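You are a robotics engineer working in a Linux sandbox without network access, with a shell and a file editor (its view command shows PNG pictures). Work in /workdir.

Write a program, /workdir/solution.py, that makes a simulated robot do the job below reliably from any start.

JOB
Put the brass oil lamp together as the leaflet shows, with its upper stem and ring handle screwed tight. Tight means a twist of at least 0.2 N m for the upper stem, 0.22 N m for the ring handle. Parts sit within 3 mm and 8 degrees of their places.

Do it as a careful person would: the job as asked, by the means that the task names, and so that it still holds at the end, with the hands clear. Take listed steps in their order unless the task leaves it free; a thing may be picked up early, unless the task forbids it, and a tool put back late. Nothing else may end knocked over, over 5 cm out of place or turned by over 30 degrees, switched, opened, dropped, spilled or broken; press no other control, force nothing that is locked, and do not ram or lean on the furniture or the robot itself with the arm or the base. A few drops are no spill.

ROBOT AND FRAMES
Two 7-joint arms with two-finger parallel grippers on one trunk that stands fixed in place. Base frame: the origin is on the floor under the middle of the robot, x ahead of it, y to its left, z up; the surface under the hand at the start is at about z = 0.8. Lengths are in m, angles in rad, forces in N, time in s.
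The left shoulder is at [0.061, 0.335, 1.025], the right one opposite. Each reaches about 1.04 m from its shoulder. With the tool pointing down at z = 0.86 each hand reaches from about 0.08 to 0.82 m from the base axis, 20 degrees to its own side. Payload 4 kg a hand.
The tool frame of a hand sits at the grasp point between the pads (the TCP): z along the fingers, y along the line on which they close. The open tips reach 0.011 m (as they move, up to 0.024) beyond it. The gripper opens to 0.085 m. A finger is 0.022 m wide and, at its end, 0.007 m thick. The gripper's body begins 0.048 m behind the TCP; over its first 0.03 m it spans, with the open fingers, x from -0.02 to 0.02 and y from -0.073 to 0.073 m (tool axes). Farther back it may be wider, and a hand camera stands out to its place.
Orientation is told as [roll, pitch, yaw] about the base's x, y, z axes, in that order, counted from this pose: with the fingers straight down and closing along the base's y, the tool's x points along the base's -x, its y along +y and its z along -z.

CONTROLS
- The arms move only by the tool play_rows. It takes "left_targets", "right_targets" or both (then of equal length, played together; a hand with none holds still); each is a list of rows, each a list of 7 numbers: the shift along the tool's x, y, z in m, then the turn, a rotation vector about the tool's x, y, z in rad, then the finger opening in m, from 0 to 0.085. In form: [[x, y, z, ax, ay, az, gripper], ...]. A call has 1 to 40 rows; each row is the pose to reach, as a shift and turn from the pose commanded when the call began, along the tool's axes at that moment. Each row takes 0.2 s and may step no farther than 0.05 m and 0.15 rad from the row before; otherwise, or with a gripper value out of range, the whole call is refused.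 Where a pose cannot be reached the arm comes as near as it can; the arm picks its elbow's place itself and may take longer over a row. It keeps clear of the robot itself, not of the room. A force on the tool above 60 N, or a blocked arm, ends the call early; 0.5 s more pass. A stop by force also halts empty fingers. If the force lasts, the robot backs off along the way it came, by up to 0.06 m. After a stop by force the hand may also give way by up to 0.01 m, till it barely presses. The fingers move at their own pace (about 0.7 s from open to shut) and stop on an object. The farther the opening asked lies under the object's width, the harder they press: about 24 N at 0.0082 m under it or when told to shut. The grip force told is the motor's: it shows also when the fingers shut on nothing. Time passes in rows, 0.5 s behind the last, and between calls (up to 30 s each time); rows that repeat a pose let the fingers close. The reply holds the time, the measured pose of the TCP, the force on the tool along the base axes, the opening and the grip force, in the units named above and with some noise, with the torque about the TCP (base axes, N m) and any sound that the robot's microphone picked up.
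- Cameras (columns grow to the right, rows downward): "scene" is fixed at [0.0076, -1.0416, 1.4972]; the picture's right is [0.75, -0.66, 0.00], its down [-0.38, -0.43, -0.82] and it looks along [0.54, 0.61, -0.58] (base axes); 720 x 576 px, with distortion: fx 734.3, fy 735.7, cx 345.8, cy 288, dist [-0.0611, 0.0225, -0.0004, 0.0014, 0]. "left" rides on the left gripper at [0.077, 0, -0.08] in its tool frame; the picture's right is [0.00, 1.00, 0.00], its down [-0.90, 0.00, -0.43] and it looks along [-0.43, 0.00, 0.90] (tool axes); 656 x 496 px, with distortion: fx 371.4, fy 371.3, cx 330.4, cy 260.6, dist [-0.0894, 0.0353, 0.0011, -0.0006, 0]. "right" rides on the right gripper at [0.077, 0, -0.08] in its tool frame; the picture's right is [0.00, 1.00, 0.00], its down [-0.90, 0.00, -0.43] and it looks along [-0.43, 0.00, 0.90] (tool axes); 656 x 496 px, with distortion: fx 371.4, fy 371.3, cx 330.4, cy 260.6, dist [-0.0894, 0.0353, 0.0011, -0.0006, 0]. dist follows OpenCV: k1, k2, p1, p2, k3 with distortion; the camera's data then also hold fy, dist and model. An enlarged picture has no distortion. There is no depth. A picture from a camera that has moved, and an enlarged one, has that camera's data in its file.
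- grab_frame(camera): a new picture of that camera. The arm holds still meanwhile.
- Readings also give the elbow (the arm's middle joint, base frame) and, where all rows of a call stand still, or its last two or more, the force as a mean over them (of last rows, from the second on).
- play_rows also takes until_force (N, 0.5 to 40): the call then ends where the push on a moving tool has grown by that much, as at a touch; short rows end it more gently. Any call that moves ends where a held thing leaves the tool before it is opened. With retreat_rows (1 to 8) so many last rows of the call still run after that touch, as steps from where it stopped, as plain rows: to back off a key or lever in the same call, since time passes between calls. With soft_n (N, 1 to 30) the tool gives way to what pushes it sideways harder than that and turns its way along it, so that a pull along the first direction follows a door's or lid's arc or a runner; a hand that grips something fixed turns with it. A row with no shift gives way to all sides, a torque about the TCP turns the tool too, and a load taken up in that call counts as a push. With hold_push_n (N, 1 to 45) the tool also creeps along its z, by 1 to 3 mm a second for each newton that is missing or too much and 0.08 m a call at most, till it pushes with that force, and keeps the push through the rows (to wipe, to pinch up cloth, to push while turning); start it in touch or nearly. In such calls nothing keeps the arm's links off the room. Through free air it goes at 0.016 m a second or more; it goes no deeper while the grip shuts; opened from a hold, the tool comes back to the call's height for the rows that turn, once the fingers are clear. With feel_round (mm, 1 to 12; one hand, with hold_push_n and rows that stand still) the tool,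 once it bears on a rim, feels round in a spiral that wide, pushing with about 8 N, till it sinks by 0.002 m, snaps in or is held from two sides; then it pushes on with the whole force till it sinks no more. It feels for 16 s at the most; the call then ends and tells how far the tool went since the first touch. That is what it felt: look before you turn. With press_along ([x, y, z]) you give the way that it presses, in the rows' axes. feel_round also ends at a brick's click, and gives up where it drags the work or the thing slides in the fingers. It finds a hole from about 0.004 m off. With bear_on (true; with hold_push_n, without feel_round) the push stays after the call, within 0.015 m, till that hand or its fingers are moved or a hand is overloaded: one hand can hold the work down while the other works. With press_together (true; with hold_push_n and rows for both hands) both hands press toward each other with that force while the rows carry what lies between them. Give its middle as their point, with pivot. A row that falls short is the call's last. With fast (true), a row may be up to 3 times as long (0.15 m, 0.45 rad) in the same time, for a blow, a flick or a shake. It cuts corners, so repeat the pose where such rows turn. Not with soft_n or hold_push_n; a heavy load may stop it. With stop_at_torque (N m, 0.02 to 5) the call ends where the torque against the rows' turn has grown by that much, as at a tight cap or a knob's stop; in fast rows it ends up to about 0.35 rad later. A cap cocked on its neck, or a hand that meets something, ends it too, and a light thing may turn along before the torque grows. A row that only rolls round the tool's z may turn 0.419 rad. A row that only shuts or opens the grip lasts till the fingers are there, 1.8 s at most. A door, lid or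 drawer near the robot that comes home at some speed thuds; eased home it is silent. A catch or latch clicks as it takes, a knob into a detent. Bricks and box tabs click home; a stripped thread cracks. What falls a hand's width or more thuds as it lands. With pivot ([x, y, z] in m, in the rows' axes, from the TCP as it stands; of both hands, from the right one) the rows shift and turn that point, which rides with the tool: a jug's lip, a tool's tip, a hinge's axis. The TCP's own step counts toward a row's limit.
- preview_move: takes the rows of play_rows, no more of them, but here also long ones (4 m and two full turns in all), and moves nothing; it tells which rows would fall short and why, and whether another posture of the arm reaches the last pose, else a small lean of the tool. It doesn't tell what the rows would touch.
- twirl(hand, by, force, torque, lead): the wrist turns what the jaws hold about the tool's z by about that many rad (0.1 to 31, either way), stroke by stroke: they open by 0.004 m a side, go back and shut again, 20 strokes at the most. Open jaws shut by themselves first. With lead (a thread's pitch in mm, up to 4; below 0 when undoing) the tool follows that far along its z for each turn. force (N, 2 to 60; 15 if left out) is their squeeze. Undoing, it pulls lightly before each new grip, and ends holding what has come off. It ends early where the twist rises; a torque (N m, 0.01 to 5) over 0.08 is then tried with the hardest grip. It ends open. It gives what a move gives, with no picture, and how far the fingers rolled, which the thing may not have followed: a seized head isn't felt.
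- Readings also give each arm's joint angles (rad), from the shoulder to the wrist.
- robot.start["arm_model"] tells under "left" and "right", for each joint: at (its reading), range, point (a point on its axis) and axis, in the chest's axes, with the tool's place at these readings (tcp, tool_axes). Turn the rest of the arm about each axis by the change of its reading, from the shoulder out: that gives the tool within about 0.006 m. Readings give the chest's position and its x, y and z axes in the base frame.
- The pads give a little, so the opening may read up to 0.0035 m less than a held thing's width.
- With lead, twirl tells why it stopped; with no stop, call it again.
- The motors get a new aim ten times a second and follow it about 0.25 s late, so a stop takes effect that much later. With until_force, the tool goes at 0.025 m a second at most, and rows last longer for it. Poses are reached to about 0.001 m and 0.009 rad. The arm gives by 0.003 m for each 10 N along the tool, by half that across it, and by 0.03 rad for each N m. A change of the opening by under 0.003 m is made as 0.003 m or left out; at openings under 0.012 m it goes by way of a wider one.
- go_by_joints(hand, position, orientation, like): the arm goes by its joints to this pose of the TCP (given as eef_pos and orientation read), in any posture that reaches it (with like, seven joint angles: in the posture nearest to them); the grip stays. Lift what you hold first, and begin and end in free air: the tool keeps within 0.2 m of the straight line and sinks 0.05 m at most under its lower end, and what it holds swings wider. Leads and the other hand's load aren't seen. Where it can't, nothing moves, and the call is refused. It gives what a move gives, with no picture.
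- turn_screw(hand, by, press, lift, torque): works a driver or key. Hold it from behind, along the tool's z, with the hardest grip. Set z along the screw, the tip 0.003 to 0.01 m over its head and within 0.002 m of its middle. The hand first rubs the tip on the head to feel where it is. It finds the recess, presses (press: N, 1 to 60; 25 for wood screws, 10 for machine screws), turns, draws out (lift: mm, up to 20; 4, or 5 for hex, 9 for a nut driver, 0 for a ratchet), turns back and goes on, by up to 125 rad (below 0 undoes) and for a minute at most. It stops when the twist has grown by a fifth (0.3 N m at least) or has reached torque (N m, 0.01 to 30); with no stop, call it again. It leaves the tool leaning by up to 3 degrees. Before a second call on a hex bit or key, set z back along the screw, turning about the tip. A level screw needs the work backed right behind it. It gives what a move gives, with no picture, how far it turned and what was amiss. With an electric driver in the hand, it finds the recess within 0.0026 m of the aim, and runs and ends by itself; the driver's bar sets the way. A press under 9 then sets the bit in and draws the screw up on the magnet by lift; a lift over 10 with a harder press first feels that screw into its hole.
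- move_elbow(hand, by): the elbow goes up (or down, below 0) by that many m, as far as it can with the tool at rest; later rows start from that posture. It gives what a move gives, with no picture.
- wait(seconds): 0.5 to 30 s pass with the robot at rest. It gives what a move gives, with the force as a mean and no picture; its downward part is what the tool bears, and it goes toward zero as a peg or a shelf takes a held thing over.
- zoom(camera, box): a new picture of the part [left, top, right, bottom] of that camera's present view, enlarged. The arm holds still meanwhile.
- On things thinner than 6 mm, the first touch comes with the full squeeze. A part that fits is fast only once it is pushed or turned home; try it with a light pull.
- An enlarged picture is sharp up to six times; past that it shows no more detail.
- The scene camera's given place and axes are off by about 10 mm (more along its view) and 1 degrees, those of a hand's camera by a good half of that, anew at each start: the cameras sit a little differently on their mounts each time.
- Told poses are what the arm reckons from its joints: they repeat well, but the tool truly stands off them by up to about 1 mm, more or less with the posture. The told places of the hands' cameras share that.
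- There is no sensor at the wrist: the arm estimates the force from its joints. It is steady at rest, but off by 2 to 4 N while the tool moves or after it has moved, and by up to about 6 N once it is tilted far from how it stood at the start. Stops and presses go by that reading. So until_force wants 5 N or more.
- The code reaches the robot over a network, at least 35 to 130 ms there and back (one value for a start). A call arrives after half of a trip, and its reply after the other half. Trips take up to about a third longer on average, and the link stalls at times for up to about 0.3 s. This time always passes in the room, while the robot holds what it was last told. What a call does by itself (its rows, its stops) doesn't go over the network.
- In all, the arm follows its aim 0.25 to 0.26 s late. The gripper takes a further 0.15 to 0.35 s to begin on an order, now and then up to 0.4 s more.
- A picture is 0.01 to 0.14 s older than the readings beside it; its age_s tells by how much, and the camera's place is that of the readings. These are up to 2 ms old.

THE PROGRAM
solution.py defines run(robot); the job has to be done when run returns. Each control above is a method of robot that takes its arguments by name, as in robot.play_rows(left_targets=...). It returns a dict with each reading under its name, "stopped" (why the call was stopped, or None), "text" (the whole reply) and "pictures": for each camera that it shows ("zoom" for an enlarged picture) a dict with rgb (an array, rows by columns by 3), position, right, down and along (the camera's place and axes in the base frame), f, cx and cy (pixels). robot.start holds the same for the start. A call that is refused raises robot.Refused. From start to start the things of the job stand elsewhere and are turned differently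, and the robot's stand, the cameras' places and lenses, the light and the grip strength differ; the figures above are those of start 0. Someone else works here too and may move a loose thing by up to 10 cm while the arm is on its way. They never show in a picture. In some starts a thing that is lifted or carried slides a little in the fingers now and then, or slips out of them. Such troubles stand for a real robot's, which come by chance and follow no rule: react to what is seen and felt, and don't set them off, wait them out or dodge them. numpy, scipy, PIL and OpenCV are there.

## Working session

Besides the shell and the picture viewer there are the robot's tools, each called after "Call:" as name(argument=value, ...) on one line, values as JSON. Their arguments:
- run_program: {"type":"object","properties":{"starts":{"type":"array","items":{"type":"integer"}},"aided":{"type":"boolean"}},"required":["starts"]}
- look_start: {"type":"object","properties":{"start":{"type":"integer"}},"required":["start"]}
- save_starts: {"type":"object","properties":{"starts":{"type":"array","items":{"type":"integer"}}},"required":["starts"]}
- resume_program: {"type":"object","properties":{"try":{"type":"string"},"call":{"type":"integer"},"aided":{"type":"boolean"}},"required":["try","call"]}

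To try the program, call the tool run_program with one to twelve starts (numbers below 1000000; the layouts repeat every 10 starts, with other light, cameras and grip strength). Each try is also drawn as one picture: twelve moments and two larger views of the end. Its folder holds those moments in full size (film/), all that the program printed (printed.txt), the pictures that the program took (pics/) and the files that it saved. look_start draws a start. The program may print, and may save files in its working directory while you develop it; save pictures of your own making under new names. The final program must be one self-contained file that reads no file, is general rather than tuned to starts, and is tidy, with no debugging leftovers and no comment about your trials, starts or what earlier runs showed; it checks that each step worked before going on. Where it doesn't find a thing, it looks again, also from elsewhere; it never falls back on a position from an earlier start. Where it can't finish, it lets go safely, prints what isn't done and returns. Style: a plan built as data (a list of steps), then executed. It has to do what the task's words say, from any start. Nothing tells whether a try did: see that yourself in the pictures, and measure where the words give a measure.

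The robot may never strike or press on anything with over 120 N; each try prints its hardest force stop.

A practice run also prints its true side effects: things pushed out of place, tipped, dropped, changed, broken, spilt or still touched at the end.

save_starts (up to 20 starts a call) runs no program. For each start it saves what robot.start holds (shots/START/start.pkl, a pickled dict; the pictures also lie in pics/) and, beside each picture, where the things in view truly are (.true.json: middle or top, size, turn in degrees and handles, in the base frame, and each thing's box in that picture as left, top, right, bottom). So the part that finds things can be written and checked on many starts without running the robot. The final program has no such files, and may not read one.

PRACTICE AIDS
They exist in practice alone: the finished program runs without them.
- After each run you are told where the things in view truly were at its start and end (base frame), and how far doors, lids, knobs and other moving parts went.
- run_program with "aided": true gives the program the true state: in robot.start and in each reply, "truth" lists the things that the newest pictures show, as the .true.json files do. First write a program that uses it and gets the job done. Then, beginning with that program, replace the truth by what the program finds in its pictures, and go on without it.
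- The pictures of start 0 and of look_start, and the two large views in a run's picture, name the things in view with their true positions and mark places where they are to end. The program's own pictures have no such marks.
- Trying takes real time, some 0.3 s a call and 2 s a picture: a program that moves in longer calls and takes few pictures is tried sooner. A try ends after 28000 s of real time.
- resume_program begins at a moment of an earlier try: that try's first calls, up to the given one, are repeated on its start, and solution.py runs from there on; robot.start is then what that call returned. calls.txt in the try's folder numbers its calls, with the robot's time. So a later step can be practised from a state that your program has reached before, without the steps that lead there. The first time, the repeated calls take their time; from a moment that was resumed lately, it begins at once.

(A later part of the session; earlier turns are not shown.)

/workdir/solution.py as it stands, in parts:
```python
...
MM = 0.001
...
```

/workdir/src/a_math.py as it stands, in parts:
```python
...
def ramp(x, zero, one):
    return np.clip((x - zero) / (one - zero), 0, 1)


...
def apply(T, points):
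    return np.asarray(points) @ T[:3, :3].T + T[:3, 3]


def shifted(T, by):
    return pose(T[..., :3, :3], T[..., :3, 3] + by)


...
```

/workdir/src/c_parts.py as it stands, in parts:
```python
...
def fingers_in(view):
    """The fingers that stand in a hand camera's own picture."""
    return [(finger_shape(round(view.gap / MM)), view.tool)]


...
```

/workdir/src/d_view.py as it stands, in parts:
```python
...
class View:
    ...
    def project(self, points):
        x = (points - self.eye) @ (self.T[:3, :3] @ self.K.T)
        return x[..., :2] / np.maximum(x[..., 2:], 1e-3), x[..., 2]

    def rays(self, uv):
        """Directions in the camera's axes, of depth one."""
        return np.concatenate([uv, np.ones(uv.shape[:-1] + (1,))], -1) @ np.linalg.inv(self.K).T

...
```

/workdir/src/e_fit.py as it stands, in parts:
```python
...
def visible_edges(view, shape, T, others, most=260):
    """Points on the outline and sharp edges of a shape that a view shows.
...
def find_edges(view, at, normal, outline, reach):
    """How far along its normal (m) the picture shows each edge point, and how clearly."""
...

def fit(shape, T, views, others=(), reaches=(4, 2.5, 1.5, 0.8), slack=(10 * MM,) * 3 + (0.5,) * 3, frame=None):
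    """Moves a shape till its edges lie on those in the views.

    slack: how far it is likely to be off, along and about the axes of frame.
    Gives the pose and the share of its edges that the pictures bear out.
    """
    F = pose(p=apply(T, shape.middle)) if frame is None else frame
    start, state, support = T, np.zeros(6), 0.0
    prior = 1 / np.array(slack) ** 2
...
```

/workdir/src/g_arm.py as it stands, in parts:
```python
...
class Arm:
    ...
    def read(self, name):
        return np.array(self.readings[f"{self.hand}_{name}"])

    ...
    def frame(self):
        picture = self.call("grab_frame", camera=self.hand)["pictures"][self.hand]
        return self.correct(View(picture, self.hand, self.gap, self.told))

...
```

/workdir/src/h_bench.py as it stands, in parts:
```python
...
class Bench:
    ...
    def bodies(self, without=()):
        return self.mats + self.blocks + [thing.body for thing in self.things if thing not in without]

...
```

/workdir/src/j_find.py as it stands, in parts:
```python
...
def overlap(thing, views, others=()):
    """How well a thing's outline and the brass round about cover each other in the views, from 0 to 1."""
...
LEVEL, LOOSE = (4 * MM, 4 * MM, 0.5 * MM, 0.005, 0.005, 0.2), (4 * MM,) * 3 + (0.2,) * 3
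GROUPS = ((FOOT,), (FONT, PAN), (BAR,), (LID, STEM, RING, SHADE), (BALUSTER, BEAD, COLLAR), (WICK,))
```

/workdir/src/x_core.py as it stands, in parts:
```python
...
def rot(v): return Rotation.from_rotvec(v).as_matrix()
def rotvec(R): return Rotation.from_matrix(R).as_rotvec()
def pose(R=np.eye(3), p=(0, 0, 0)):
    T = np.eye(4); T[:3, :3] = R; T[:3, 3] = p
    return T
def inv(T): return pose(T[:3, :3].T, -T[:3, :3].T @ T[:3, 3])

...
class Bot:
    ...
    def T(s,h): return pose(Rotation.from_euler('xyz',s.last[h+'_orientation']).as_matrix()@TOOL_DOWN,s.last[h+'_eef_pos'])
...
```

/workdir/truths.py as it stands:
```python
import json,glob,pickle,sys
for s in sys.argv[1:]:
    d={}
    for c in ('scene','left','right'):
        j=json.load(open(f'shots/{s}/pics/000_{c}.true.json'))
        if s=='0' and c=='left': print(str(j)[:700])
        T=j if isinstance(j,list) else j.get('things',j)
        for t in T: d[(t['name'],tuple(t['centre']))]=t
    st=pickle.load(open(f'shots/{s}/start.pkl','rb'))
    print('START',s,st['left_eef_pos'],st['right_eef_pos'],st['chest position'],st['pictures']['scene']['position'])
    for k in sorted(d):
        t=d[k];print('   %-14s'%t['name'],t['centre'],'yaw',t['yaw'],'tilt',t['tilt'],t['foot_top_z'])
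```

```bash
cd /workdir && cat src/j_find.py src/k_grasp.py src/x_dev.py dev.py tmp/e2.py tmp/t7.py tmp/t3.py
```

```text
# ---------------------------------------------------------------- finding parts

class Hull:
    """How much each bit of space over the table looks like brass from all sides."""
    CELL = 2.5 * MM

    def __init__(self, views, table, hidden=()):
        heights = table + self.CELL * (np.arange(40) + 0.5)
        self.table, self.corner = table, np.r_[FIELD_ORIGIN, heights[0]]
        total = np.zeros((len(heights), *field_points(self.CELL).shape), np.uint16)
        for view in views:
            covered = np.zeros(view.size[::-1], np.uint8)
            for body in hidden:
                silhouette(view, *body, covered)
            for layer, z in zip(total, heights):
                layer += onto_field(view, view.brass * (1 - covered[..., None]), z, self.CELL)
        self.brass = np.ascontiguousarray(np.moveaxis(total[..., 0] / np.maximum(total[..., 1], np.float32(640)), 0, -1))
        self.free = np.ones(self.brass.shape[:2], bool)

    def cells(self, points):
        return np.clip(((points - self.corner) / self.CELL).round().astype(int), 0, np.array(self.brass.shape) - 1)

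    def claim(self, thing):
        """Takes a thing's place out of the search."""
        taken = np.zeros(self.free.shape, bool)
        taken[tuple(self.cells(apply(thing.T, thing.kind.shape.cloud(2 * MM)))[:, :2].T)] = True
        taken = ndimage.binary_dilation(taken, iterations=2)
        self.free &= ~taken
        self.brass[taken] = np.minimum(self.brass[taken], 0.2)

    def guesses(self, kind, bench, rest, leaning, count):
        """The poses at which a sort of part would best fill the brass, resting so or leaning on a mat's edge."""
        edge = 42
        spots = np.argwhere((self.free & (self.brass[..., 1:].max(2) > 0.5))[edge:-edge, edge:-edge]) + edge
        at = np.c_[FIELD_ORIGIN + spots * self.CELL, np.zeros(len(spots))]
        near, on, well_on = (bench.ground(at, side * kind.shape.radius) > self.table for side in (0.9, 0, -0.9))
        places = [(near & ~well_on, 0), (near & ~well_on, 3)] if leaning else [(~on, 0), (on, 6)]
        if kind is WICK and rest == 0 and not leaning:
            places.append((on, 2))
        k, lift = np.concatenate([np.c_[np.nonzero(some)[0], np.full(some.sum(), n)] for some, n in places]).T
        strides, cells = np.array(self.brass.strides) // self.brass.itemsize, self.brass.ravel()
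        base = (spots[k] @ strides[:2] + lift)[:, None]
        best, turned = np.zeros(len(k)), np.zeros(len(k), int)
        for n, (T, inner, outer) in enumerate(templates(kind, rest, leaning)):
            good = np.nonzero(cells[base + inner[:8] @ strides].mean(1) > 0.45)[0]
            score = cells[base[good] + inner @ strides].mean(1) - cells[base[good] + outer @ strides].mean(1)
            better = score > best[good]
            best[good[better]], turned[good[better]] = score[better], n
        found = []
        while len(found) < count and best.max(initial=0) > 0.2:
            i = best.argmax()
            found.append(shifted(templates(kind, rest, leaning)[turned[i]][0], at[k[i]] + UP * (self.table + lift[i] * self.CELL)))
            best[np.linalg.norm(at[k] - at[k[i]], axis=1) < 0.012 + 0.3 * kind.shape.radius] = 0
        return found


@functools.cache
def resting(kind):
    """The rotations in which a sort of part stays put on a level top, the upright one first."""
    centre = kind.shape.cloud(2.5 * MM).mean(0)
    planes = ConvexHull(kind.shape.vertices - centre).equations
    under = -planes[:, :3] * planes[:, 3:]
    steady = planes[(under @ planes[:, :3].T + planes[:, 3]).max(1) < 0.05 * MM]
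    downs = [-UP]
    for down in steady[np.argsort(-steady[:, 3]), :3]:
        alike = spin(np.arange(0, 1, 1 / (kind.turns or 72)) * 2 * np.pi)[:, :3, :3] @ down
        alike = np.r_[alike, alike * (1, 1, -1)] if kind.flips else alike
        if kind is not FOOT and angle_between(alike[:, None], downs).min() > 20 * DEG:
            downs.append(down)
    return [swing(down, -UP) for down in downs]


def attitudes(kind, rest, leaning):
    """Rotations that stand for all the ways in which a sort of part rests so, or leans from that on a mat's edge."""
    R = resting(kind)[rest]
    step = np.clip(3 * MM / kind.shape.radius, 4 * DEG, 22.5 * DEG) * (1 + leaning)
    period = 2 * np.pi if abs(R[2, 2]) < 0.999 else 2 * np.pi / kind.turns if kind.turns in (2, 4) else step
    level = [rot(way * UP) @ R for way in np.arange(0, period, step)]
    leans = (16,) if kind.shape.radius > 0.035 else (20, 40)
    ways = np.arange(0, 2 * np.pi, np.pi / 6 if len(level) == 1 else np.pi / 3)
    return [rot(lean * DEG * np.array([np.cos(way), np.sin(way), 0])) @ R
            for R in level for lean in leans for way in ways] if leaning else level


@functools.cache
def templates(kind, rest, leaning):
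    """For each attitude, the part's pose on a floor at the origin, and hull cells in it and beside it."""
    cloud = kind.shape.cloud(2.5 * MM)
    chance = np.random.default_rng(0)
    cloud = cloud[chance.permutation(len(cloud))[:2500]]
    anchor = cloud[np.linalg.norm(cloud - cloud.mean(0), axis=1).argmin()] if kind is RING else kind.shape.middle
    result = []
    for R in attitudes(kind, rest, leaning):
        T = pose(R, -R @ anchor * (1, 1, 0) - (kind.shape.vertices @ R[2]).min() * UP)
        cells = np.clip(((apply(T, cloud) - UP * Hull.CELL / 2) / Hull.CELL).round().astype(int), (-38, -38, 0), (38, 38, 33))
        height = np.full((83, 83), -1, np.int16)
        height[tuple((cells[:, :2] + 41).T)] = cells[:, 2]
        height = cv2.morphologyEx(height, cv2.MORPH_CLOSE, np.ones((3, 3)))
        wider = cv2.dilate(height, np.ones((5, 5)))
        beside = np.argwhere((wider >= 0) & (cv2.dilate(height, np.ones((3, 3))) < 0))
        beside = beside[chance.permutation(len(beside))[:60]]
        result.append((T, cells[:60].astype(np.int8), np.c_[beside - 41, wider[tuple(beside.T)]].astype(np.int8)))
    return result


def spread_views(views, thing, count):
    """A few of the views that show a thing, from sides as different as can be."""
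    showing = []
    for view in views:
        uv = view.project(thing.middle)[0][None]
        if view.inside(uv, 25)[0] and np.isinf(first_hit(view, uv, fingers_in(view))[0]):
            showing.append(view)
    showing.sort(key=lambda view: np.linalg.norm(view.eye - thing.middle))
    chosen = showing[:1]
    while len(chosen) < min(count, len(showing)):
        chosen.append(max(showing, key=lambda view: min(
            angle_between(view.eye - thing.middle, other.eye - thing.middle) for other in chosen)
            / np.linalg.norm(view.eye - thing.middle)))
    return chosen


def overlap(thing, views, others=()):
    """How well a thing's outline and the brass round about cover each other in the views, from 0 to 1."""
    def splat(view, points, corner, scale, size):
        uv = ((view.project(points)[0] - corner) * scale).round().astype(int)
        mask = np.zeros((size, size), np.uint8)
        mask[tuple(uv[((uv >= 0) & (uv < size)).all(1)].T[::-1])] = 1
        return cv2.morphologyEx(mask, cv2.MORPH_CLOSE, np.ones((3, 3)))

    cell = 1 * MM if thing.kind.shape.radius < 0.035 else 1.5 * MM
    size = int(2 * (1.15 * thing.kind.shape.radius + 7 * MM) / cell)
    own = apply(thing.T, thing.kind.shape.cloud(1.5 * cell))
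    near = np.concatenate([np.empty((0, 3))] + [
        apply(T, shape.cloud(2 * MM)) for shape, T in others
        if np.linalg.norm(apply(T, shape.middle) - thing.middle) < shape.radius + size * cell / 2 + 0.02])
    shared, either = 0.0, 1e-9
    for view in views:
        uv, depth = view.project(thing.middle)
        scale = depth / view.K[0, 0] / cell
        corner = uv - size / 2 / scale
        crop = cv2.warpAffine(view.brass, np.c_[np.eye(2) * scale, -corner * scale], (size, size)) / np.float32(255)
        inside, taken = splat(view, own, corner, scale, size), splat(view, near, corner, scale, size)
        counts = crop[..., 1] * (1 - cv2.dilate(taken, np.ones((3, 3))))
        about = cv2.dilate(inside, np.ones((int(12 * MM / cell) | 1,) * 2)) - inside
        shared += (crop[..., 0] * inside * counts).sum()
        either += ((inside + crop[..., 0] * about) * counts).sum() + 0.15 * (inside * taken).sum()
    return shared / either


def find_parts(bench, views, wanted):
    """Adds to the bench what the views show of the wanted sorts of part, listed once for each piece."""
    hull = Hull(views, bench.table, [thing.body for thing in bench.things if thing.mounted])
    for thing in bench.things:
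        hull.claim(thing)

    def candidates(kind, leaning, count):
        others = [thing.body for thing in bench.things]
        rough = [(Thing(kind, T), 0.08 * (rest == 0) - 0.08 * leaning) for rest in range(len(resting(kind)))
                 for T in hull.guesses(kind, bench, rest, leaning, count)]
        rough = [(overlap(thing, spread_views(views, thing, 8), others) + odds, thing, odds) for thing, odds in rough]
        rough.sort(key=lambda guess: -guess[0])
        for score, thing, odds in rough[:count + 2]:
            if score > max(0.2, rough[0][0] - 0.25):
                showing = spread_views(views, thing, 8)
                thing.T, support = fit(kind.shape, thing.T, showing[:5], bench.bodies(), (5, 3, 1.8), LOOSE if leaning else LEVEL)
                if DEBUG: print('   ', kind.name, leaning, round(score, 2), round(overlap(thing, showing, others), 2), round(support, 2), thing.middle, np.degrees(np.arccos(thing.T[2, 2])).round())
                yield overlap(thing, showing, others) + support + odds, thing

    for group in GROUPS:
        missing, pool = [kind for kind in wanted if kind in group], []
        for leaning, enough in ((False, 1.25), (True, 0.8)):
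            for kind in dict.fromkeys(missing):
                pool += candidates(kind, leaning, len(missing) + 2 + 4 * (kind is WICK))
            for score, thing in sorted(pool, key=lambda pair: -pair[0]):
                free = hull.free[tuple(hull.cells(apply(thing.T, thing.kind.shape.cloud(4 * MM)))[:, :2].T)].mean()
                if thing.kind in missing and score > enough and free > 0.6:
                    missing.remove(thing.kind)
                    bench.things.append(thing)
                    hull.claim(thing)
    for view in views:
        view.forget()


DEBUG = False
LEVEL, LOOSE = (4 * MM, 4 * MM, 0.5 * MM, 0.005, 0.005, 0.2), (4 * MM,) * 3 + (0.2,) * 3
GROUPS = ((FOOT,), (FONT, PAN), (BAR,), (LID, STEM, RING, SHADE), (BALUSTER, BEAD, COLLAR), (WICK,))


# ---------------------------------------------------------------- choosing how to take a part and put it down

BACK_OFF = np.array([8, 18, 30, 45]) * MM


@functools.cache
def grasps(kind):
    """Ways to hold a sort of part: tool poses in its frame, the widths held and how poor each is."""
    rows = []
    for width, closing, low, high in np.array(kind.grips) * MM:
        tip, spots = fingertip(width), np.outer(np.linspace(low, high, 5), UP)
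        for pitch, across, depth in itertools.product(np.arange(-120, 181, 10) * DEG, (-6, 0, 6), (4, 8, 13)):
            G = pose(rot(UP * (closing / MM - 90) * DEG) @ TOOL_DOWN @ rot(pitch * EY), spots[2])
            G = G @ pose(p=(across * MM, 0, depth * MM - tip))
            x, _, z = apply(inv(G), spots).T
            touch = ramp(np.minimum(11 * MM - np.abs(x), tip - z), 0, 4.5 * MM).mean()
            if touch > 0.45:
                rows.append((G, width, 2 * (1 - touch) + 0.01 * abs(across) + 0.25 * min(abs(pitch - 44 * DEG), 1.5)))
    G, widths, costs = map(np.array, zip(*rows))
    fits = np.zeros(len(G), bool)
    for width in np.unique(widths):
        fits[widths == width] = hand_room(G[widths == width], width + 4 * MM, kind.shape.cloud(2.5 * MM), 2 * MM) > 1.5 * MM
    return G[fits], widths[fits], costs[fits]


def look_alikes(kind):
    """The turns of a sort of part that make no difference to a grip."""
    count = kind.turns if kind.turns in (2, 4) else 24
    turns = spin(np.arange(count) * 2 * np.pi / count)
    return np.r_[turns, turns @ upside_down(kind)] if kind.flips else turns


def upside_down(kind):
    return pose(np.diag([1.0, -1.0, -1.0]), UP * kind.height)


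@dataclass
class Stance:
    """How the hand stands at a part: it comes or goes open by way of back, and laden by way of above."""
    cost: float
    tool: np.ndarray
    part: np.ndarray
    opening: float
    back: np.ndarray
    above: np.ndarray
    q_back: np.ndarray
    q_above: np.ndarray


class Stances:
    """All the ways in which one arm can hold a part at any of some poses, with a straight rise from there."""

    def __init__(self, bench, arm, thing, poses, rise, holds, widths, extra=0.0):
        self.bench, self.arm, self.kind = bench, arm, thing.kind
        self.poses, self.rise, self.widths = poses, rise, widths
        self.tools = poses @ holds[:, None]
        self.rough = np.full(self.tools.shape[:2], np.inf)
        for n, tools in enumerate(self.tools):
            clear = bench.above_ground(tools, hand_corners(widths[n] + 4 * MM))
            some = clear > 1.5 * MM
            if some.any():
                self.rough[n, some] = self.reaches(tools[some])[1].min(1) + 0.8 * ramp(clear[some], 5 * MM, 1.5 * MM) ** 2
        self.rough += extra
        self.bound = self.rough.min(1)
        centre = apply(poses[0], thing.kind.shape.middle)
        points = np.concatenate([bench.cloud([thing]), Space.of_arm(arm.other)])
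        away = np.linalg.norm(points - centre, axis=1) - np.linalg.norm(poses[:, :3, 3] - poses[0, :3, 3], axis=1).max()
        self.points = np.r_[points[away < 0.08], thin_out(points[(away >= 0.08) & (away < 0.45)], 8 * MM)]
        self.tree = cKDTree(self.points)

    def reaches(self, tools):
        q, low = self.arm.chain.postures(tools)
        high = self.arm.chain.postures(shifted(tools, UP * self.rise))[1]
        return q, (low + high) / 2 + 0.08 * effort(q, self.arm.q)

    def best(self, n):
        """The best stance with the n-th hold, or None."""
        options = np.argsort(self.rough[n])[:np.isfinite(self.rough[n]).sum()]
        room = hand_room(self.tools[n, options], self.widths[n] + 6 * MM, self.points, 10 * MM)
        costs = np.where(room > 1.5 * MM, self.rough[n, options] + self.cramped(room), np.inf)
        best = None
        for k in np.argsort(costs)[:4]:
            if costs[k] < (best.cost if best else np.inf):
                stance = self.checked(n, options[k])
                best = stance if stance and (not best or stance.cost < best.cost) else best
        return best

    @staticmethod
    def cramped(room):
        return ramp(room, 10 * MM, 1.5 * MM) ** 2

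    def checked(self, n, k):
        tool, width, chain = self.tools[n, k], self.widths[n], self.arm.chain
        above = shifted(tool, np.outer(np.linspace(0, self.rise, 2 + int(self.rise / 0.015)), UP))
        laden = hand_room(above, width, self.points, 10 * MM).min()
        own = apply(self.poses[k], self.kind.shape.cloud(3 * MM))
        ways = []
        for spare, way in itertools.product((18 * MM, 11 * MM, 6 * MM), (-tool[:3, 2], UP)):
            opening, back = min(width + spare, WIDE_OPEN), shifted(tool, np.outer(np.r_[0, BACK_OFF], way))
            room = min(hand_room(back, opening, self.points, 10 * MM).min(), hand_room(back[1:], opening, own, 3 * MM).min() * 4,
                       self.bench.above_ground(back, hand_corners(opening)).min() * 3, laden)
            ways.append((self.cramped(room) + 0.7 * ramp(spare, 18 * MM, 6 * MM) ** 2 + 0.1 * (way is UP), room, opening, back))
            if room >= min(laden, 9 * MM):
                break
        ways = [way for way in ways if way[1] > 1.5 * MM]
        (q,), (costs,) = self.reaches(tool[None])
        for start in q[np.argsort(costs)[:min(3, np.isfinite(costs).sum())]] if ways else ():
            cost, _, opening, back = min(ways, key=lambda way: way[0])
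            rising = chain.follow(start, above[[0, len(above) // 2, -1]])
            leaving = None if rising is None else chain.follow(rising[0], back[-1:])
            if leaving is not None and np.isfinite(chain.strain(np.r_[rising, leaving])).all():
                if self.tree.query(chain.spine(np.r_[rising, leaving]), distance_upper_bound=0.08)[0].min() > 0.07:
                    return Stance(self.rough[n, k] + cost, tool, self.poses[k], opening, back[-1], above[-1], leaving[-1], rising[-1])
        return None


@dataclass
class Goal:
    """Poses at which a part may end, how far above them it sets out, and what each costs."""
    poses: np.ndarray
    rise: float
    extra: np.ndarray | float = 0.0
    lean: float = np.pi


@dataclass
class Transfer:
    cost: float
    arm: Arm
    width: float
    pick: Stance
    place: Stance


def plan_transfer(bench, arm, thing, goal, beat=np.inf):
    """The best way for one arm to take a thing to a goal, or None."""
    holds, widths, costs = grasps(thing.kind)
    some = angle_between(holds[:, :3, 2], -UP) <= goal.lean
    holds, widths, costs = holds[some], widths[some], costs[some]
    lever = np.cross(thing.T[2, :3], thing.kind.shape.cloud(3 * MM).mean(0) - holds[:, :3, 3])
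    costs = costs + np.linalg.norm(lever, axis=1) / 0.05 * (abs(thing.T[2, 2]) < 0.8)
    picks = Stances(bench, arm, thing, thing.T @ look_alikes(thing.kind), 0.035, holds, widths)
    some = np.nonzero(np.isfinite(picks.bound))[0]
    if not len(some):
        return None
    places = Stances(bench, arm, thing, goal.poses, goal.rise, holds[some], widths[some], goal.extra)
    bound, best = (costs + picks.bound)[some] + places.bound, None
    for m in np.argsort(bound):
        if bound[m] >= beat:
            break
        n = some[m]
        place = places.best(m)
        pick = place and bound[m] - places.bound[m] + place.cost < beat and picks.best(n)
        if pick and costs[n] + pick.cost + place.cost < beat:
            best = Transfer(costs[n] + pick.cost + place.cost, arm, widths[n], pick, place)
            beat = best.cost - 0.1
    return best


# ================================================================ development only
import pickle, time, os, sys
np.set_printoptions(precision=4, suppress=True, linewidth=170)
KEPT = []
def keep(view, tag, **more):
    d = {k: v for k, v in view.__dict__.items() if k not in ("layers", "brass")}
    d["rgb"] = cv2.imencode(".png", view.rgb)[1]
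    with open("views.pkl", "ab") as f:
        pickle.dump((tag, d, more), f)
    return view
"""dev helpers: loads src modules into one namespace"""
import glob,os,sys,pickle,time,json
sys.path.insert(0,'/workdir')
for _f in sorted(glob.glob('/workdir/src/[a-w]_*.py')):
    exec(compile(open(_f).read(),_f,'exec'),globals())
from mont import mont
from lg import load
def overlay(v,bodies,others=(),crop=None,up=1,gamma=0.75,flip=False,col=None):
    im=(255*(v.rgb/255.)**gamma).astype(np.uint8)
    if up!=1: im=cv2.resize(im,None,fx=up,fy=up,interpolation=cv2.INTER_CUBIC)
    allp=[]
    for i,(s,T) in enumerate(bodies):
        at,n,l,o=visible_edges(v,s,T,[*others,*[b for j,b in enumerate(bodies) if j!=i],*fingers_in(v)],most=3000)
        uv=(v.project(at)[0]+.5)*up-.5; allp.append(uv)
        for p,k,nn in zip(uv,o,n):
            t=np.array([nn[1],-nn[0]])*1.5
            cv2.line(im,tuple(((p-t)*16).astype(int).tolist()),tuple(((p+t)*16).astype(int).tolist()),col or ((255,0,255) if k else (0,255,255)),1,cv2.LINE_AA,4)
    if crop is not None and len(np.concatenate(allp)):
        P=np.concatenate(allp);a=np.maximum(P.min(0)-crop,0).astype(int);b=(P.max(0)+crop).astype(int);im=im[a[1]:b[1],a[0]:b[0]]
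    return np.ascontiguousarray(im[::-1,::-1] if flip else im)
def views(run,name='views.pkl'):
    out=[];f=open(f'/workdir/runs/{run}/{name}','rb')
    while True:
        try: tag,d,more=pickle.load(f)
        except EOFError: return out
        v=View.__new__(View);v.__dict__.update(d);v.rgb=cv2.imdecode(d['rgb'],1);v._layers=None;v.tag=tag;v.more=more;out.append(v)
KIND={k.name:k for k in KINDS}
def truth(start):
    d={}
    for c in ('scene','left','right'):
        for t in json.load(open(f'/workdir/shots/{start%10}/pics/000_{c}.true.json'))['things']: d[(t['name'],tuple(t['centre']))]=t
    return [t for t in d.values() if t['name'] in KIND]
def truth_thing(t):
    k=KIND[t['name']];R=rot(UP*t['yaw']*DEG)
    return Thing(k,pose(R,np.array(t['centre'])-R@k.shape.middle))
def run(robot):
    readings = dict(robot.start)
    arms = {h: Arm(robot, h, readings) for h in HANDS}
    def goto(a, T):
        Q, cost = a.chain.postures(T[None])
        q = Q[0, np.argmin(cost[0] + 0.15 * effort(Q[0], a.q))]
        q = a.chain.follow(q, [T])[-1]
        t = readings["time"]; q0 = a.q
        go_evenly(a, q)
        print(a.hand, "dq", (q - q0).round(2), "miss", np.abs(a.q - q).max().round(2), ((a.T[:3, 3] - T[:3, 3]) * 1000).round(1), round(readings["time"] - t, 1))
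    for h in HANDS:
        a = arms[h]
        a.line(pose(a.T[:3, :3], (0.45, 0.33 * SIDE[h], 1.14)), 0.04)
        goto(a, tool_pose((0.42, 0.45 * SIDE[h], 1.15), 0, 25 * DEG))
    for h in HANDS:
        a, s = arms[h], SIDE[h]
        for x, y, yaw, tilt in ((.52,.42,0,35),(.70,.40,-25,30),(.72,.22,0,30),(.62,.03,-25,25),(.5,.02,45,35),(.55,.2,80,15),(.45,.2,0,55),(.56,.3,-70,20)):
            goto(a, tool_pose((x, y * s, 1.11), yaw * DEG * s, tilt * DEG))
            keep(a.frame(), "survey")
            a.line(a.T @ pose(p=0.04 * s * EY))
            keep(a.frame(), "survey")
        goto(a, tool_pose((0.42, 0.45 * s, 1.15), 0, 25 * DEG))
from tmp.t6 import *
def world(run,s):
    arms,V,z=calibrated(run,s)
    arms['left'].other,arms['right'].other=arms['right'],arms['left']
    for h,a in arms.items():
        T=tool_pose((.36,.45*SIDE[h],1.15),0,25*DEG);Q,c=a.chain.postures(T[None]);q=Q[0,c[0].argmin()]
        a.readings[h+'_joint angles']=q;a.readings[h+'_eef_pos']=T[:3,3];a.readings[h+'_orientation']=Rotation.from_matrix(T[:3,:3]@TOOL_DOWN).as_euler('xyz')
    b=Bench();b.table=z;b.mats=find_mats(V[::2],z)
    f=f'tmp/w{s}.pkl'
    if not os.path.exists(f):
        find_parts(b,V[::2],[k for k in KINDS for _ in range(k.count)])
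        C=[stereo_points(a,c) for a,c in zip(V[::2],V[1::2])];b.edge=find_edge(C,z);b.clutter=clutter_points(b,find_relief(V[::2],C,z))
        pickle.dump((b.edge,b.clutter,[(t.kind.name,t.T) for t in b.things]),open(f,'wb'))
    b.edge,b.clutter,T=pickle.load(open(f,'rb'));b.things=[Thing(KIND[n],t) for n,t in T]
    return b,arms
def desc(st):
    T=st.tool;z=T[:3,2]
    return 'tilt %4.0f az %4.0f camz %5.2f open %2.0f c %.2f'%(np.degrees(np.arccos(-z[2])),np.degrees(np.arctan2(z[1],z[0])),T[2,0],st.opening*1000,st.cost)
if __name__=='__main__':
  for run,s in (('009_start0',0),('009_start7',7),('009_start2',2)):
    b,arms=world(run,s);print(run,len(b.clutter))
    foot=[t for t in b.things if t.kind is FOOT][0]
    foot.T[0,3]=b.edge[1]+.08
    z=FOOT_SEAT
    for k in (BALUSTER,PAN,BEAD,FONT,WICK,LID,STEM,BAR,COLLAR,RING,SHADE):
        th=[t for t in b.things if t.kind is k][0]
        P=foot.T@pose(p=UP*z);top=.172 if z<.165 else .236
        yaws=spin(np.arange(24)*np.pi/12)
        if k is WICK: g=Goal(font.T@pose(p=(CUP_RADIUS,0,WICK_SEAT))@yaws,.025)
        elif k is SHADE: g=Goal(bar.T@pose(p=(SLOT_RADIUS,0,SHADE_SEAT))@yaws[::12],.025)
        elif k is BAR: g=Goal(np.concatenate([shifted(P@yaws[::6],UP*d) for d in (0,.003)]),top-z+.012,np.repeat([0,.5],4))
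        else: g=Goal(P@yaws,top-z+.012)
        if k in (STEM,RING): g.lean=.01
        for stage in (0,1,2):
          for h in HANDS:
            t=time.time();p=plan_transfer(b,arms[h],th,g if stage!=1 else Goal(shifted(yaws,(.56,-.19,.8145)),.03))
            print('%-14s'%k.name,stage,h[0],'%.1fs'%(time.time()-t),p and '%.2f w%2.0f | %s | %s'%(p.cost,p.width*1000,desc(p.pick),desc(p.place)))
          if k not in (STEM,RING): break
          if stage==1: th.T=pose(p=(.56,-.19,.8145))
        th.T=g.poses[0]
        if k is FONT: font=th
        if k is BAR: bar=th
        if k not in (WICK,SHADE): z+=STEM_SEAT if k is STEM else k.height
from tmp.t2 import *
def calibrated(run,s):
    arms,V=setup(run,s); z,c=pickle.load(open(f'tmp/cal{s}.pkl','rb'))
    for h,a in arms.items(): a.mount,a.offset,a.camera_offset=c[h]
    for v in V: arms[v.hand].correct(v)
    return arms,V,z
def ortho(V,z,cell=.002):
    S=np.array([np.where(onto_field(v,unhidden(v),z,cell)[...,None]>0,onto_field(v,v.rgb,z,cell).astype(np.float32),np.nan) for v in V])
    return np.nan_to_num(np.nanmedian(S,0)).astype(np.uint8)
if __name__=='__main__':
  import warnings;warnings.simplefilter('ignore')
  ims=[]
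  for run,s in (('009_start0',0),('009_start7',7),('009_start2',2)):
    arms,V,z=calibrated(run,s);t=time.time()
    mats=find_mats(V[::2],z);print([(m.high.round(4),T[:3,3].round(4),np.degrees(heading(T)).round(1)) for m,T in mats],time.time()-t)
    t=time.time();C=[stereo_points(a,b) for a,b in zip(V[::2],V[1::2])];print(find_edge(C,z));H=find_relief(V[::2],C,z);print(time.time()-t)
    o=ortho(V[::2],z+.014)
    for m,T in mats:
        c=(apply(T,np.c_[np.array(oblong(*m.high[:2])),np.zeros(4)])[:,:2]-FIELD_ORIGIN)/.002
        cv2.polylines(o,[c[:,::-1].round().astype(np.int32)],True,(255,0,0),1)
    h=cv2.applyColorMap(np.clip(np.sqrt(H/.3)*255,0,255).astype(np.uint8),cv2.COLORMAP_TURBO)[...,::-1]
    ims+=[o[::-1,::-1],cv2.resize(h,None,fx=5,fy=5,interpolation=0)[::-1,::-1]]
  mont([np.ascontiguousarray(i) for i in ims],'tmp/a.png',2,1)
```

View /workdir/start0/pics/000_scene.png

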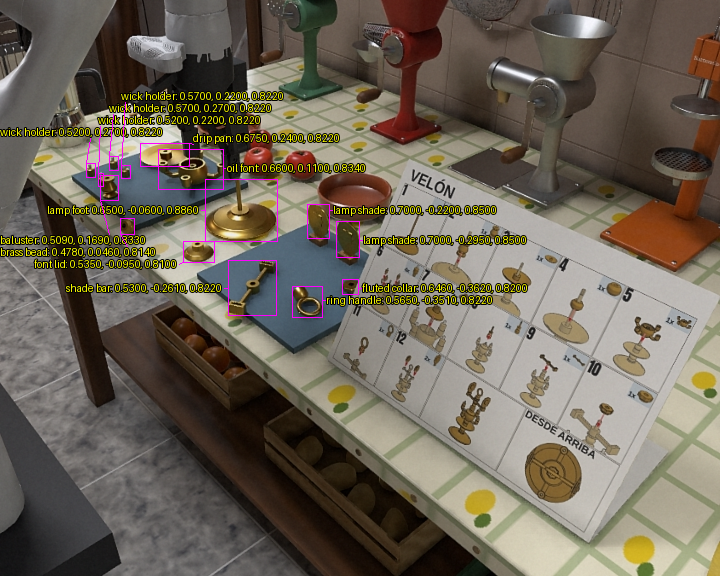

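```bash
cd /workdir && rm -f src/x_core.py && python3 - <<'E'
import re
s=open('src/e_fit.py').read()
i=s.index('def fit(shape')
s=s[:i]+'''@dataclass
class Guess:
    """Where a shape is thought to be, and how far that may be off along and about the axes of a frame.

    A fit moves it, and notes for each view how long its visible edges are and how much of them the picture bears out.
    """
    shape: Shape
    T: np.ndarray
    slack: tuple
    frame: np.ndarray = None
    shown: np.ndarray = None
    borne: np.ndarray = None

    @property
    def support(self):
        return self.borne.sum() / max(self.shown.sum(), 1e-9)


def fit(guesses, views, others=(), reaches=(4, 2.5, 1.5, 0.8), drifts=0.0):
    """Moves the guesses till their edges lie on those in the views; drifts tells how far each camera may be off."""
    frames = [pose(p=apply(guess.T, guess.shape.middle)) if guess.frame is None else guess.frame for guess in guesses]
    starts = [guess.T for guess in guesses]
    drifts = np.repeat(np.broadcast_to(drifts, len(views)), 3)
    prior = np.maximum(np.r_[np.ravel([guess.slack for guess in guesses]), drifts], 1e-6) ** -2
    state = np.zeros(len(prior))
    own, offsets = state[:6 * len(guesses)].reshape(-1, 6), state[6 * len(guesses):].reshape(-1, 3)
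    for reach in reaches:
        found = [np.empty((0, 5 + len(state)))]
        for (n, guess), (k, view) in itertools.product(enumerate(guesses), enumerate(views)):
            about = [*others, *((other.shape, other.T) for other in guesses if other is not guess)]
            about = [(shape, shifted(T, offsets[k])) for shape, T in about] + fingers_in(view)
            at, normal, length, outline = visible_edges(view, guess.shape, shifted(guess.T, offsets[k]), about)
            if len(at) >= 3:
                uv, depth = view.project(at)
                push = np.c_[normal, -(normal * view.rays(uv)[:, :2]).sum(1)] @ view.T[:3, :3].T
                local, J = push @ frames[n][:3, :3], np.zeros((len(at), len(state)))
                J[:, 6 * n:6 * n + 6] = np.c_[local, np.cross(apply(inv(frames[n]), at) - own[n, :3], local)]
                J[:, own.size + 3 * k:own.size + 3 * k + 3] = push
                found.append(np.c_[(*find_edges(view, at, normal, outline, reach * MM), length * np.where(outline, 1.0, 0.6),
                                    depth / view.K[0, 0], np.full(len(at), n * len(views) + k), J)])
        (gap, strength, length, size, pair), J = np.concatenate(found)[:, :5].T, np.concatenate(found)[:, 5:]
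        sharp, move = np.maximum(0.15 * MM, 0.45 * size), np.zeros(len(state))
        for tolerance in (0.6, 0.4, 0.25, 0.2, 0.2):
            scale = np.maximum(sharp, tolerance * reach * MM)
            w = np.maximum(strength, 0) * length / (3 * MM) / (scale ** 2 + (gap - J @ move) ** 2) ** 2 * scale ** 2
            move = np.linalg.solve(J.T @ (J * w[:, None]) + np.diag(prior), J.T @ (w * gap) - prior * state)
        offsets += move[own.size:].reshape(-1, 3)
        close = np.exp(-0.5 * ((gap - J @ move) / (2 * sharp)) ** 2) * ramp(strength, 0.05, 0.25)
        shown, borne = (np.bincount(pair.astype(int), length * share, len(guesses) * len(views)).reshape(len(guesses), -1)
                        for share in (1.0, close))
        for n, (guess, step) in enumerate(zip(guesses, move[:own.size].reshape(-1, 6))):
            own[n] = np.r_[own[n, :3] + step[:3], rotvec(rot(step[3:]) @ rot(own[n, 3:]))]
            guess.T = frames[n] @ pose(rot(own[n, 3:]), own[n, :3]) @ inv(frames[n]) @ starts[n]
            guess.shown, guess.borne = shown[n], borne[n]
'''
open('src/e_fit.py','w').write(s)
s=open('src/j_find.py').read()
a=s.index("                thing.T, support = fit(")
b=s.index("    for group in GROUPS")
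s=s[:a]+'''                guess = Guess(kind.shape, thing.T, LOOSE if leaning else LEVEL)
                fit([guess], showing[:5], bench.bodies(), (5, 3, 1.8))
                thing.T = guess.T
                yield overlap(thing, showing, others) + guess.support + odds, thing

'''+s[b:]
s=s.replace("DEBUG = False\n","")
open('src/j_find.py','w').write(s)
E
cat tmp/t6.py tmp/t2.py; python3 -m tmp.t6 2>&1 | tail -60; ls runs/009_start0; head -20 runs/009_start0/calls.txt; python3 truths.py 0 1 2 3 4 5 6 7 8 9 | head -0
```

```text
from tmp.t3 import *
import dev
def compare(bench,s):
    for t in truth(s):
        c=[th for th in bench.things if th.kind.name==t['name']]
        if not c: print('  MISSING',t['name'],t['centre']);continue
        th=min(c,key=lambda th:np.linalg.norm(th.middle-t['centre']));e=(th.middle-t['centre'])*1000;tilt=np.degrees(np.arccos(th.T[2,2]))
        if th.kind.flips and abs(180-tilt-t['tilt'])<abs(tilt-t['tilt']): tilt=180-tilt
        if np.linalg.norm(e)>3.5 or abs(tilt-t['tilt'])>7: print('  ',t['name'],e.round(1),round(tilt),t['tilt'])
if __name__=='__main__':
  dev.DEBUG=len(sys.argv)>1
  for run,s in (('009_start0',0),('009_start7',7),('009_start2',2)):
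    if sys.argv[1:] and str(s) not in sys.argv[1:]: continue
    arms,V,z=calibrated(run,s);t=time.time()
    b=Bench();b.table=z;b.mats=find_mats(V[::2],z)
    find_parts(b,V[::2],[k for k in KINDS for _ in range(k.count)]);print(run,time.time()-t);compare(b,s)
  #print({k.name:(len(templates(k,True)),len(templates(k,False)),[round(np.degrees(np.arccos(R[2,2]))) for R in resting(k)]) for k in KINDS})
  import resource;print(resource.getrusage(0).ru_maxrss//1000,'MB')
from dev import *
class Fake:
    Refused=Exception
def setup(run,start):
    st=pickle.load(open(f'shots/{start%10}/start.pkl','rb'))
    arms={h:Arm(Fake,h,st) for h in HANDS}
    V=[v for v in views(run) if v.tag=='survey']
    return arms,V
if __name__=='__main__':
  for run,s in (('009_start0',0),('009_start7',7),('009_start2',2)):
    arms,V=setup(run,s);t=time.time()
    z=calibrate(arms,V,0.8);print(run,z,time.time()-t)
    for a in arms.values(): print(rotvec(a.mount[:3,:3])*1000,a.mount[:3,3]*1000,a.offset*1000,a.camera_offset*1000)
    pickle.dump((z,{h:(a.mount,a.offset,a.camera_offset) for h,a in arms.items()}),open(f'tmp/cal{s}.pkl','wb'))
  mont([v.rgb*unhidden(v)[...,None] for v in V[::2]],'tmp/a.png',4,.55)
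009_start0 17.156677961349487
   brass bead [ 0.5  1.4 -0.2] 90 56
009_start7 14.860313892364502
   brass bead [-0.1  1.  -0.2] 43 0
009_start2 15.685302734375
   brass bead [-1.  -0.8 -0.5] 67 0
   lamp shade [-0.1 -3.2 -2.8] 14 0
315 MB
calls.txt
film
film.png
pics
printed.txt
solution.py
views.pkl
1 1.8 s play_rows
2 9.9 s go_by_joints
3 10.9 s play_rows
4 14.6 s go_by_joints
5 18.5 s go_by_joints
6 19.9 s play_rows
7 20.0 s grab_frame
8 21.3 s play_rows
9 21.4 s grab_frame
10 24.2 s go_by_joints
11 24.3 s grab_frame
12 25.4 s play_rows
13 25.5 s grab_frame
14 29.2 s go_by_joints
15 29.3 s grab_frame
16 30.4 s play_rows
17 30.5 s grab_frame
18 32.7 s play_rows
19 32.8 s grab_frame
20 33.9 s play_rowsTraceback (most recent call last):
  File "/workdir/truths.py", line 10, in <module>
    print('START',s,st['left_eef_pos'],st['right_eef_pos'],st['chest position'],st['pictures']['scene']['position'])
    ~~~~~^^^^^^^^^^^^^^^^^^^^^^^^^^^^^^^^^^^^^^^^^^^^^^^^^^^^^^^^^^^^^^^^^^^^^^^^^^^^^^^^^^^^^^^^^^^^^^^^^^^^^^^^^^^
BrokenPipeError: [Errno 32] Broken pipe
```

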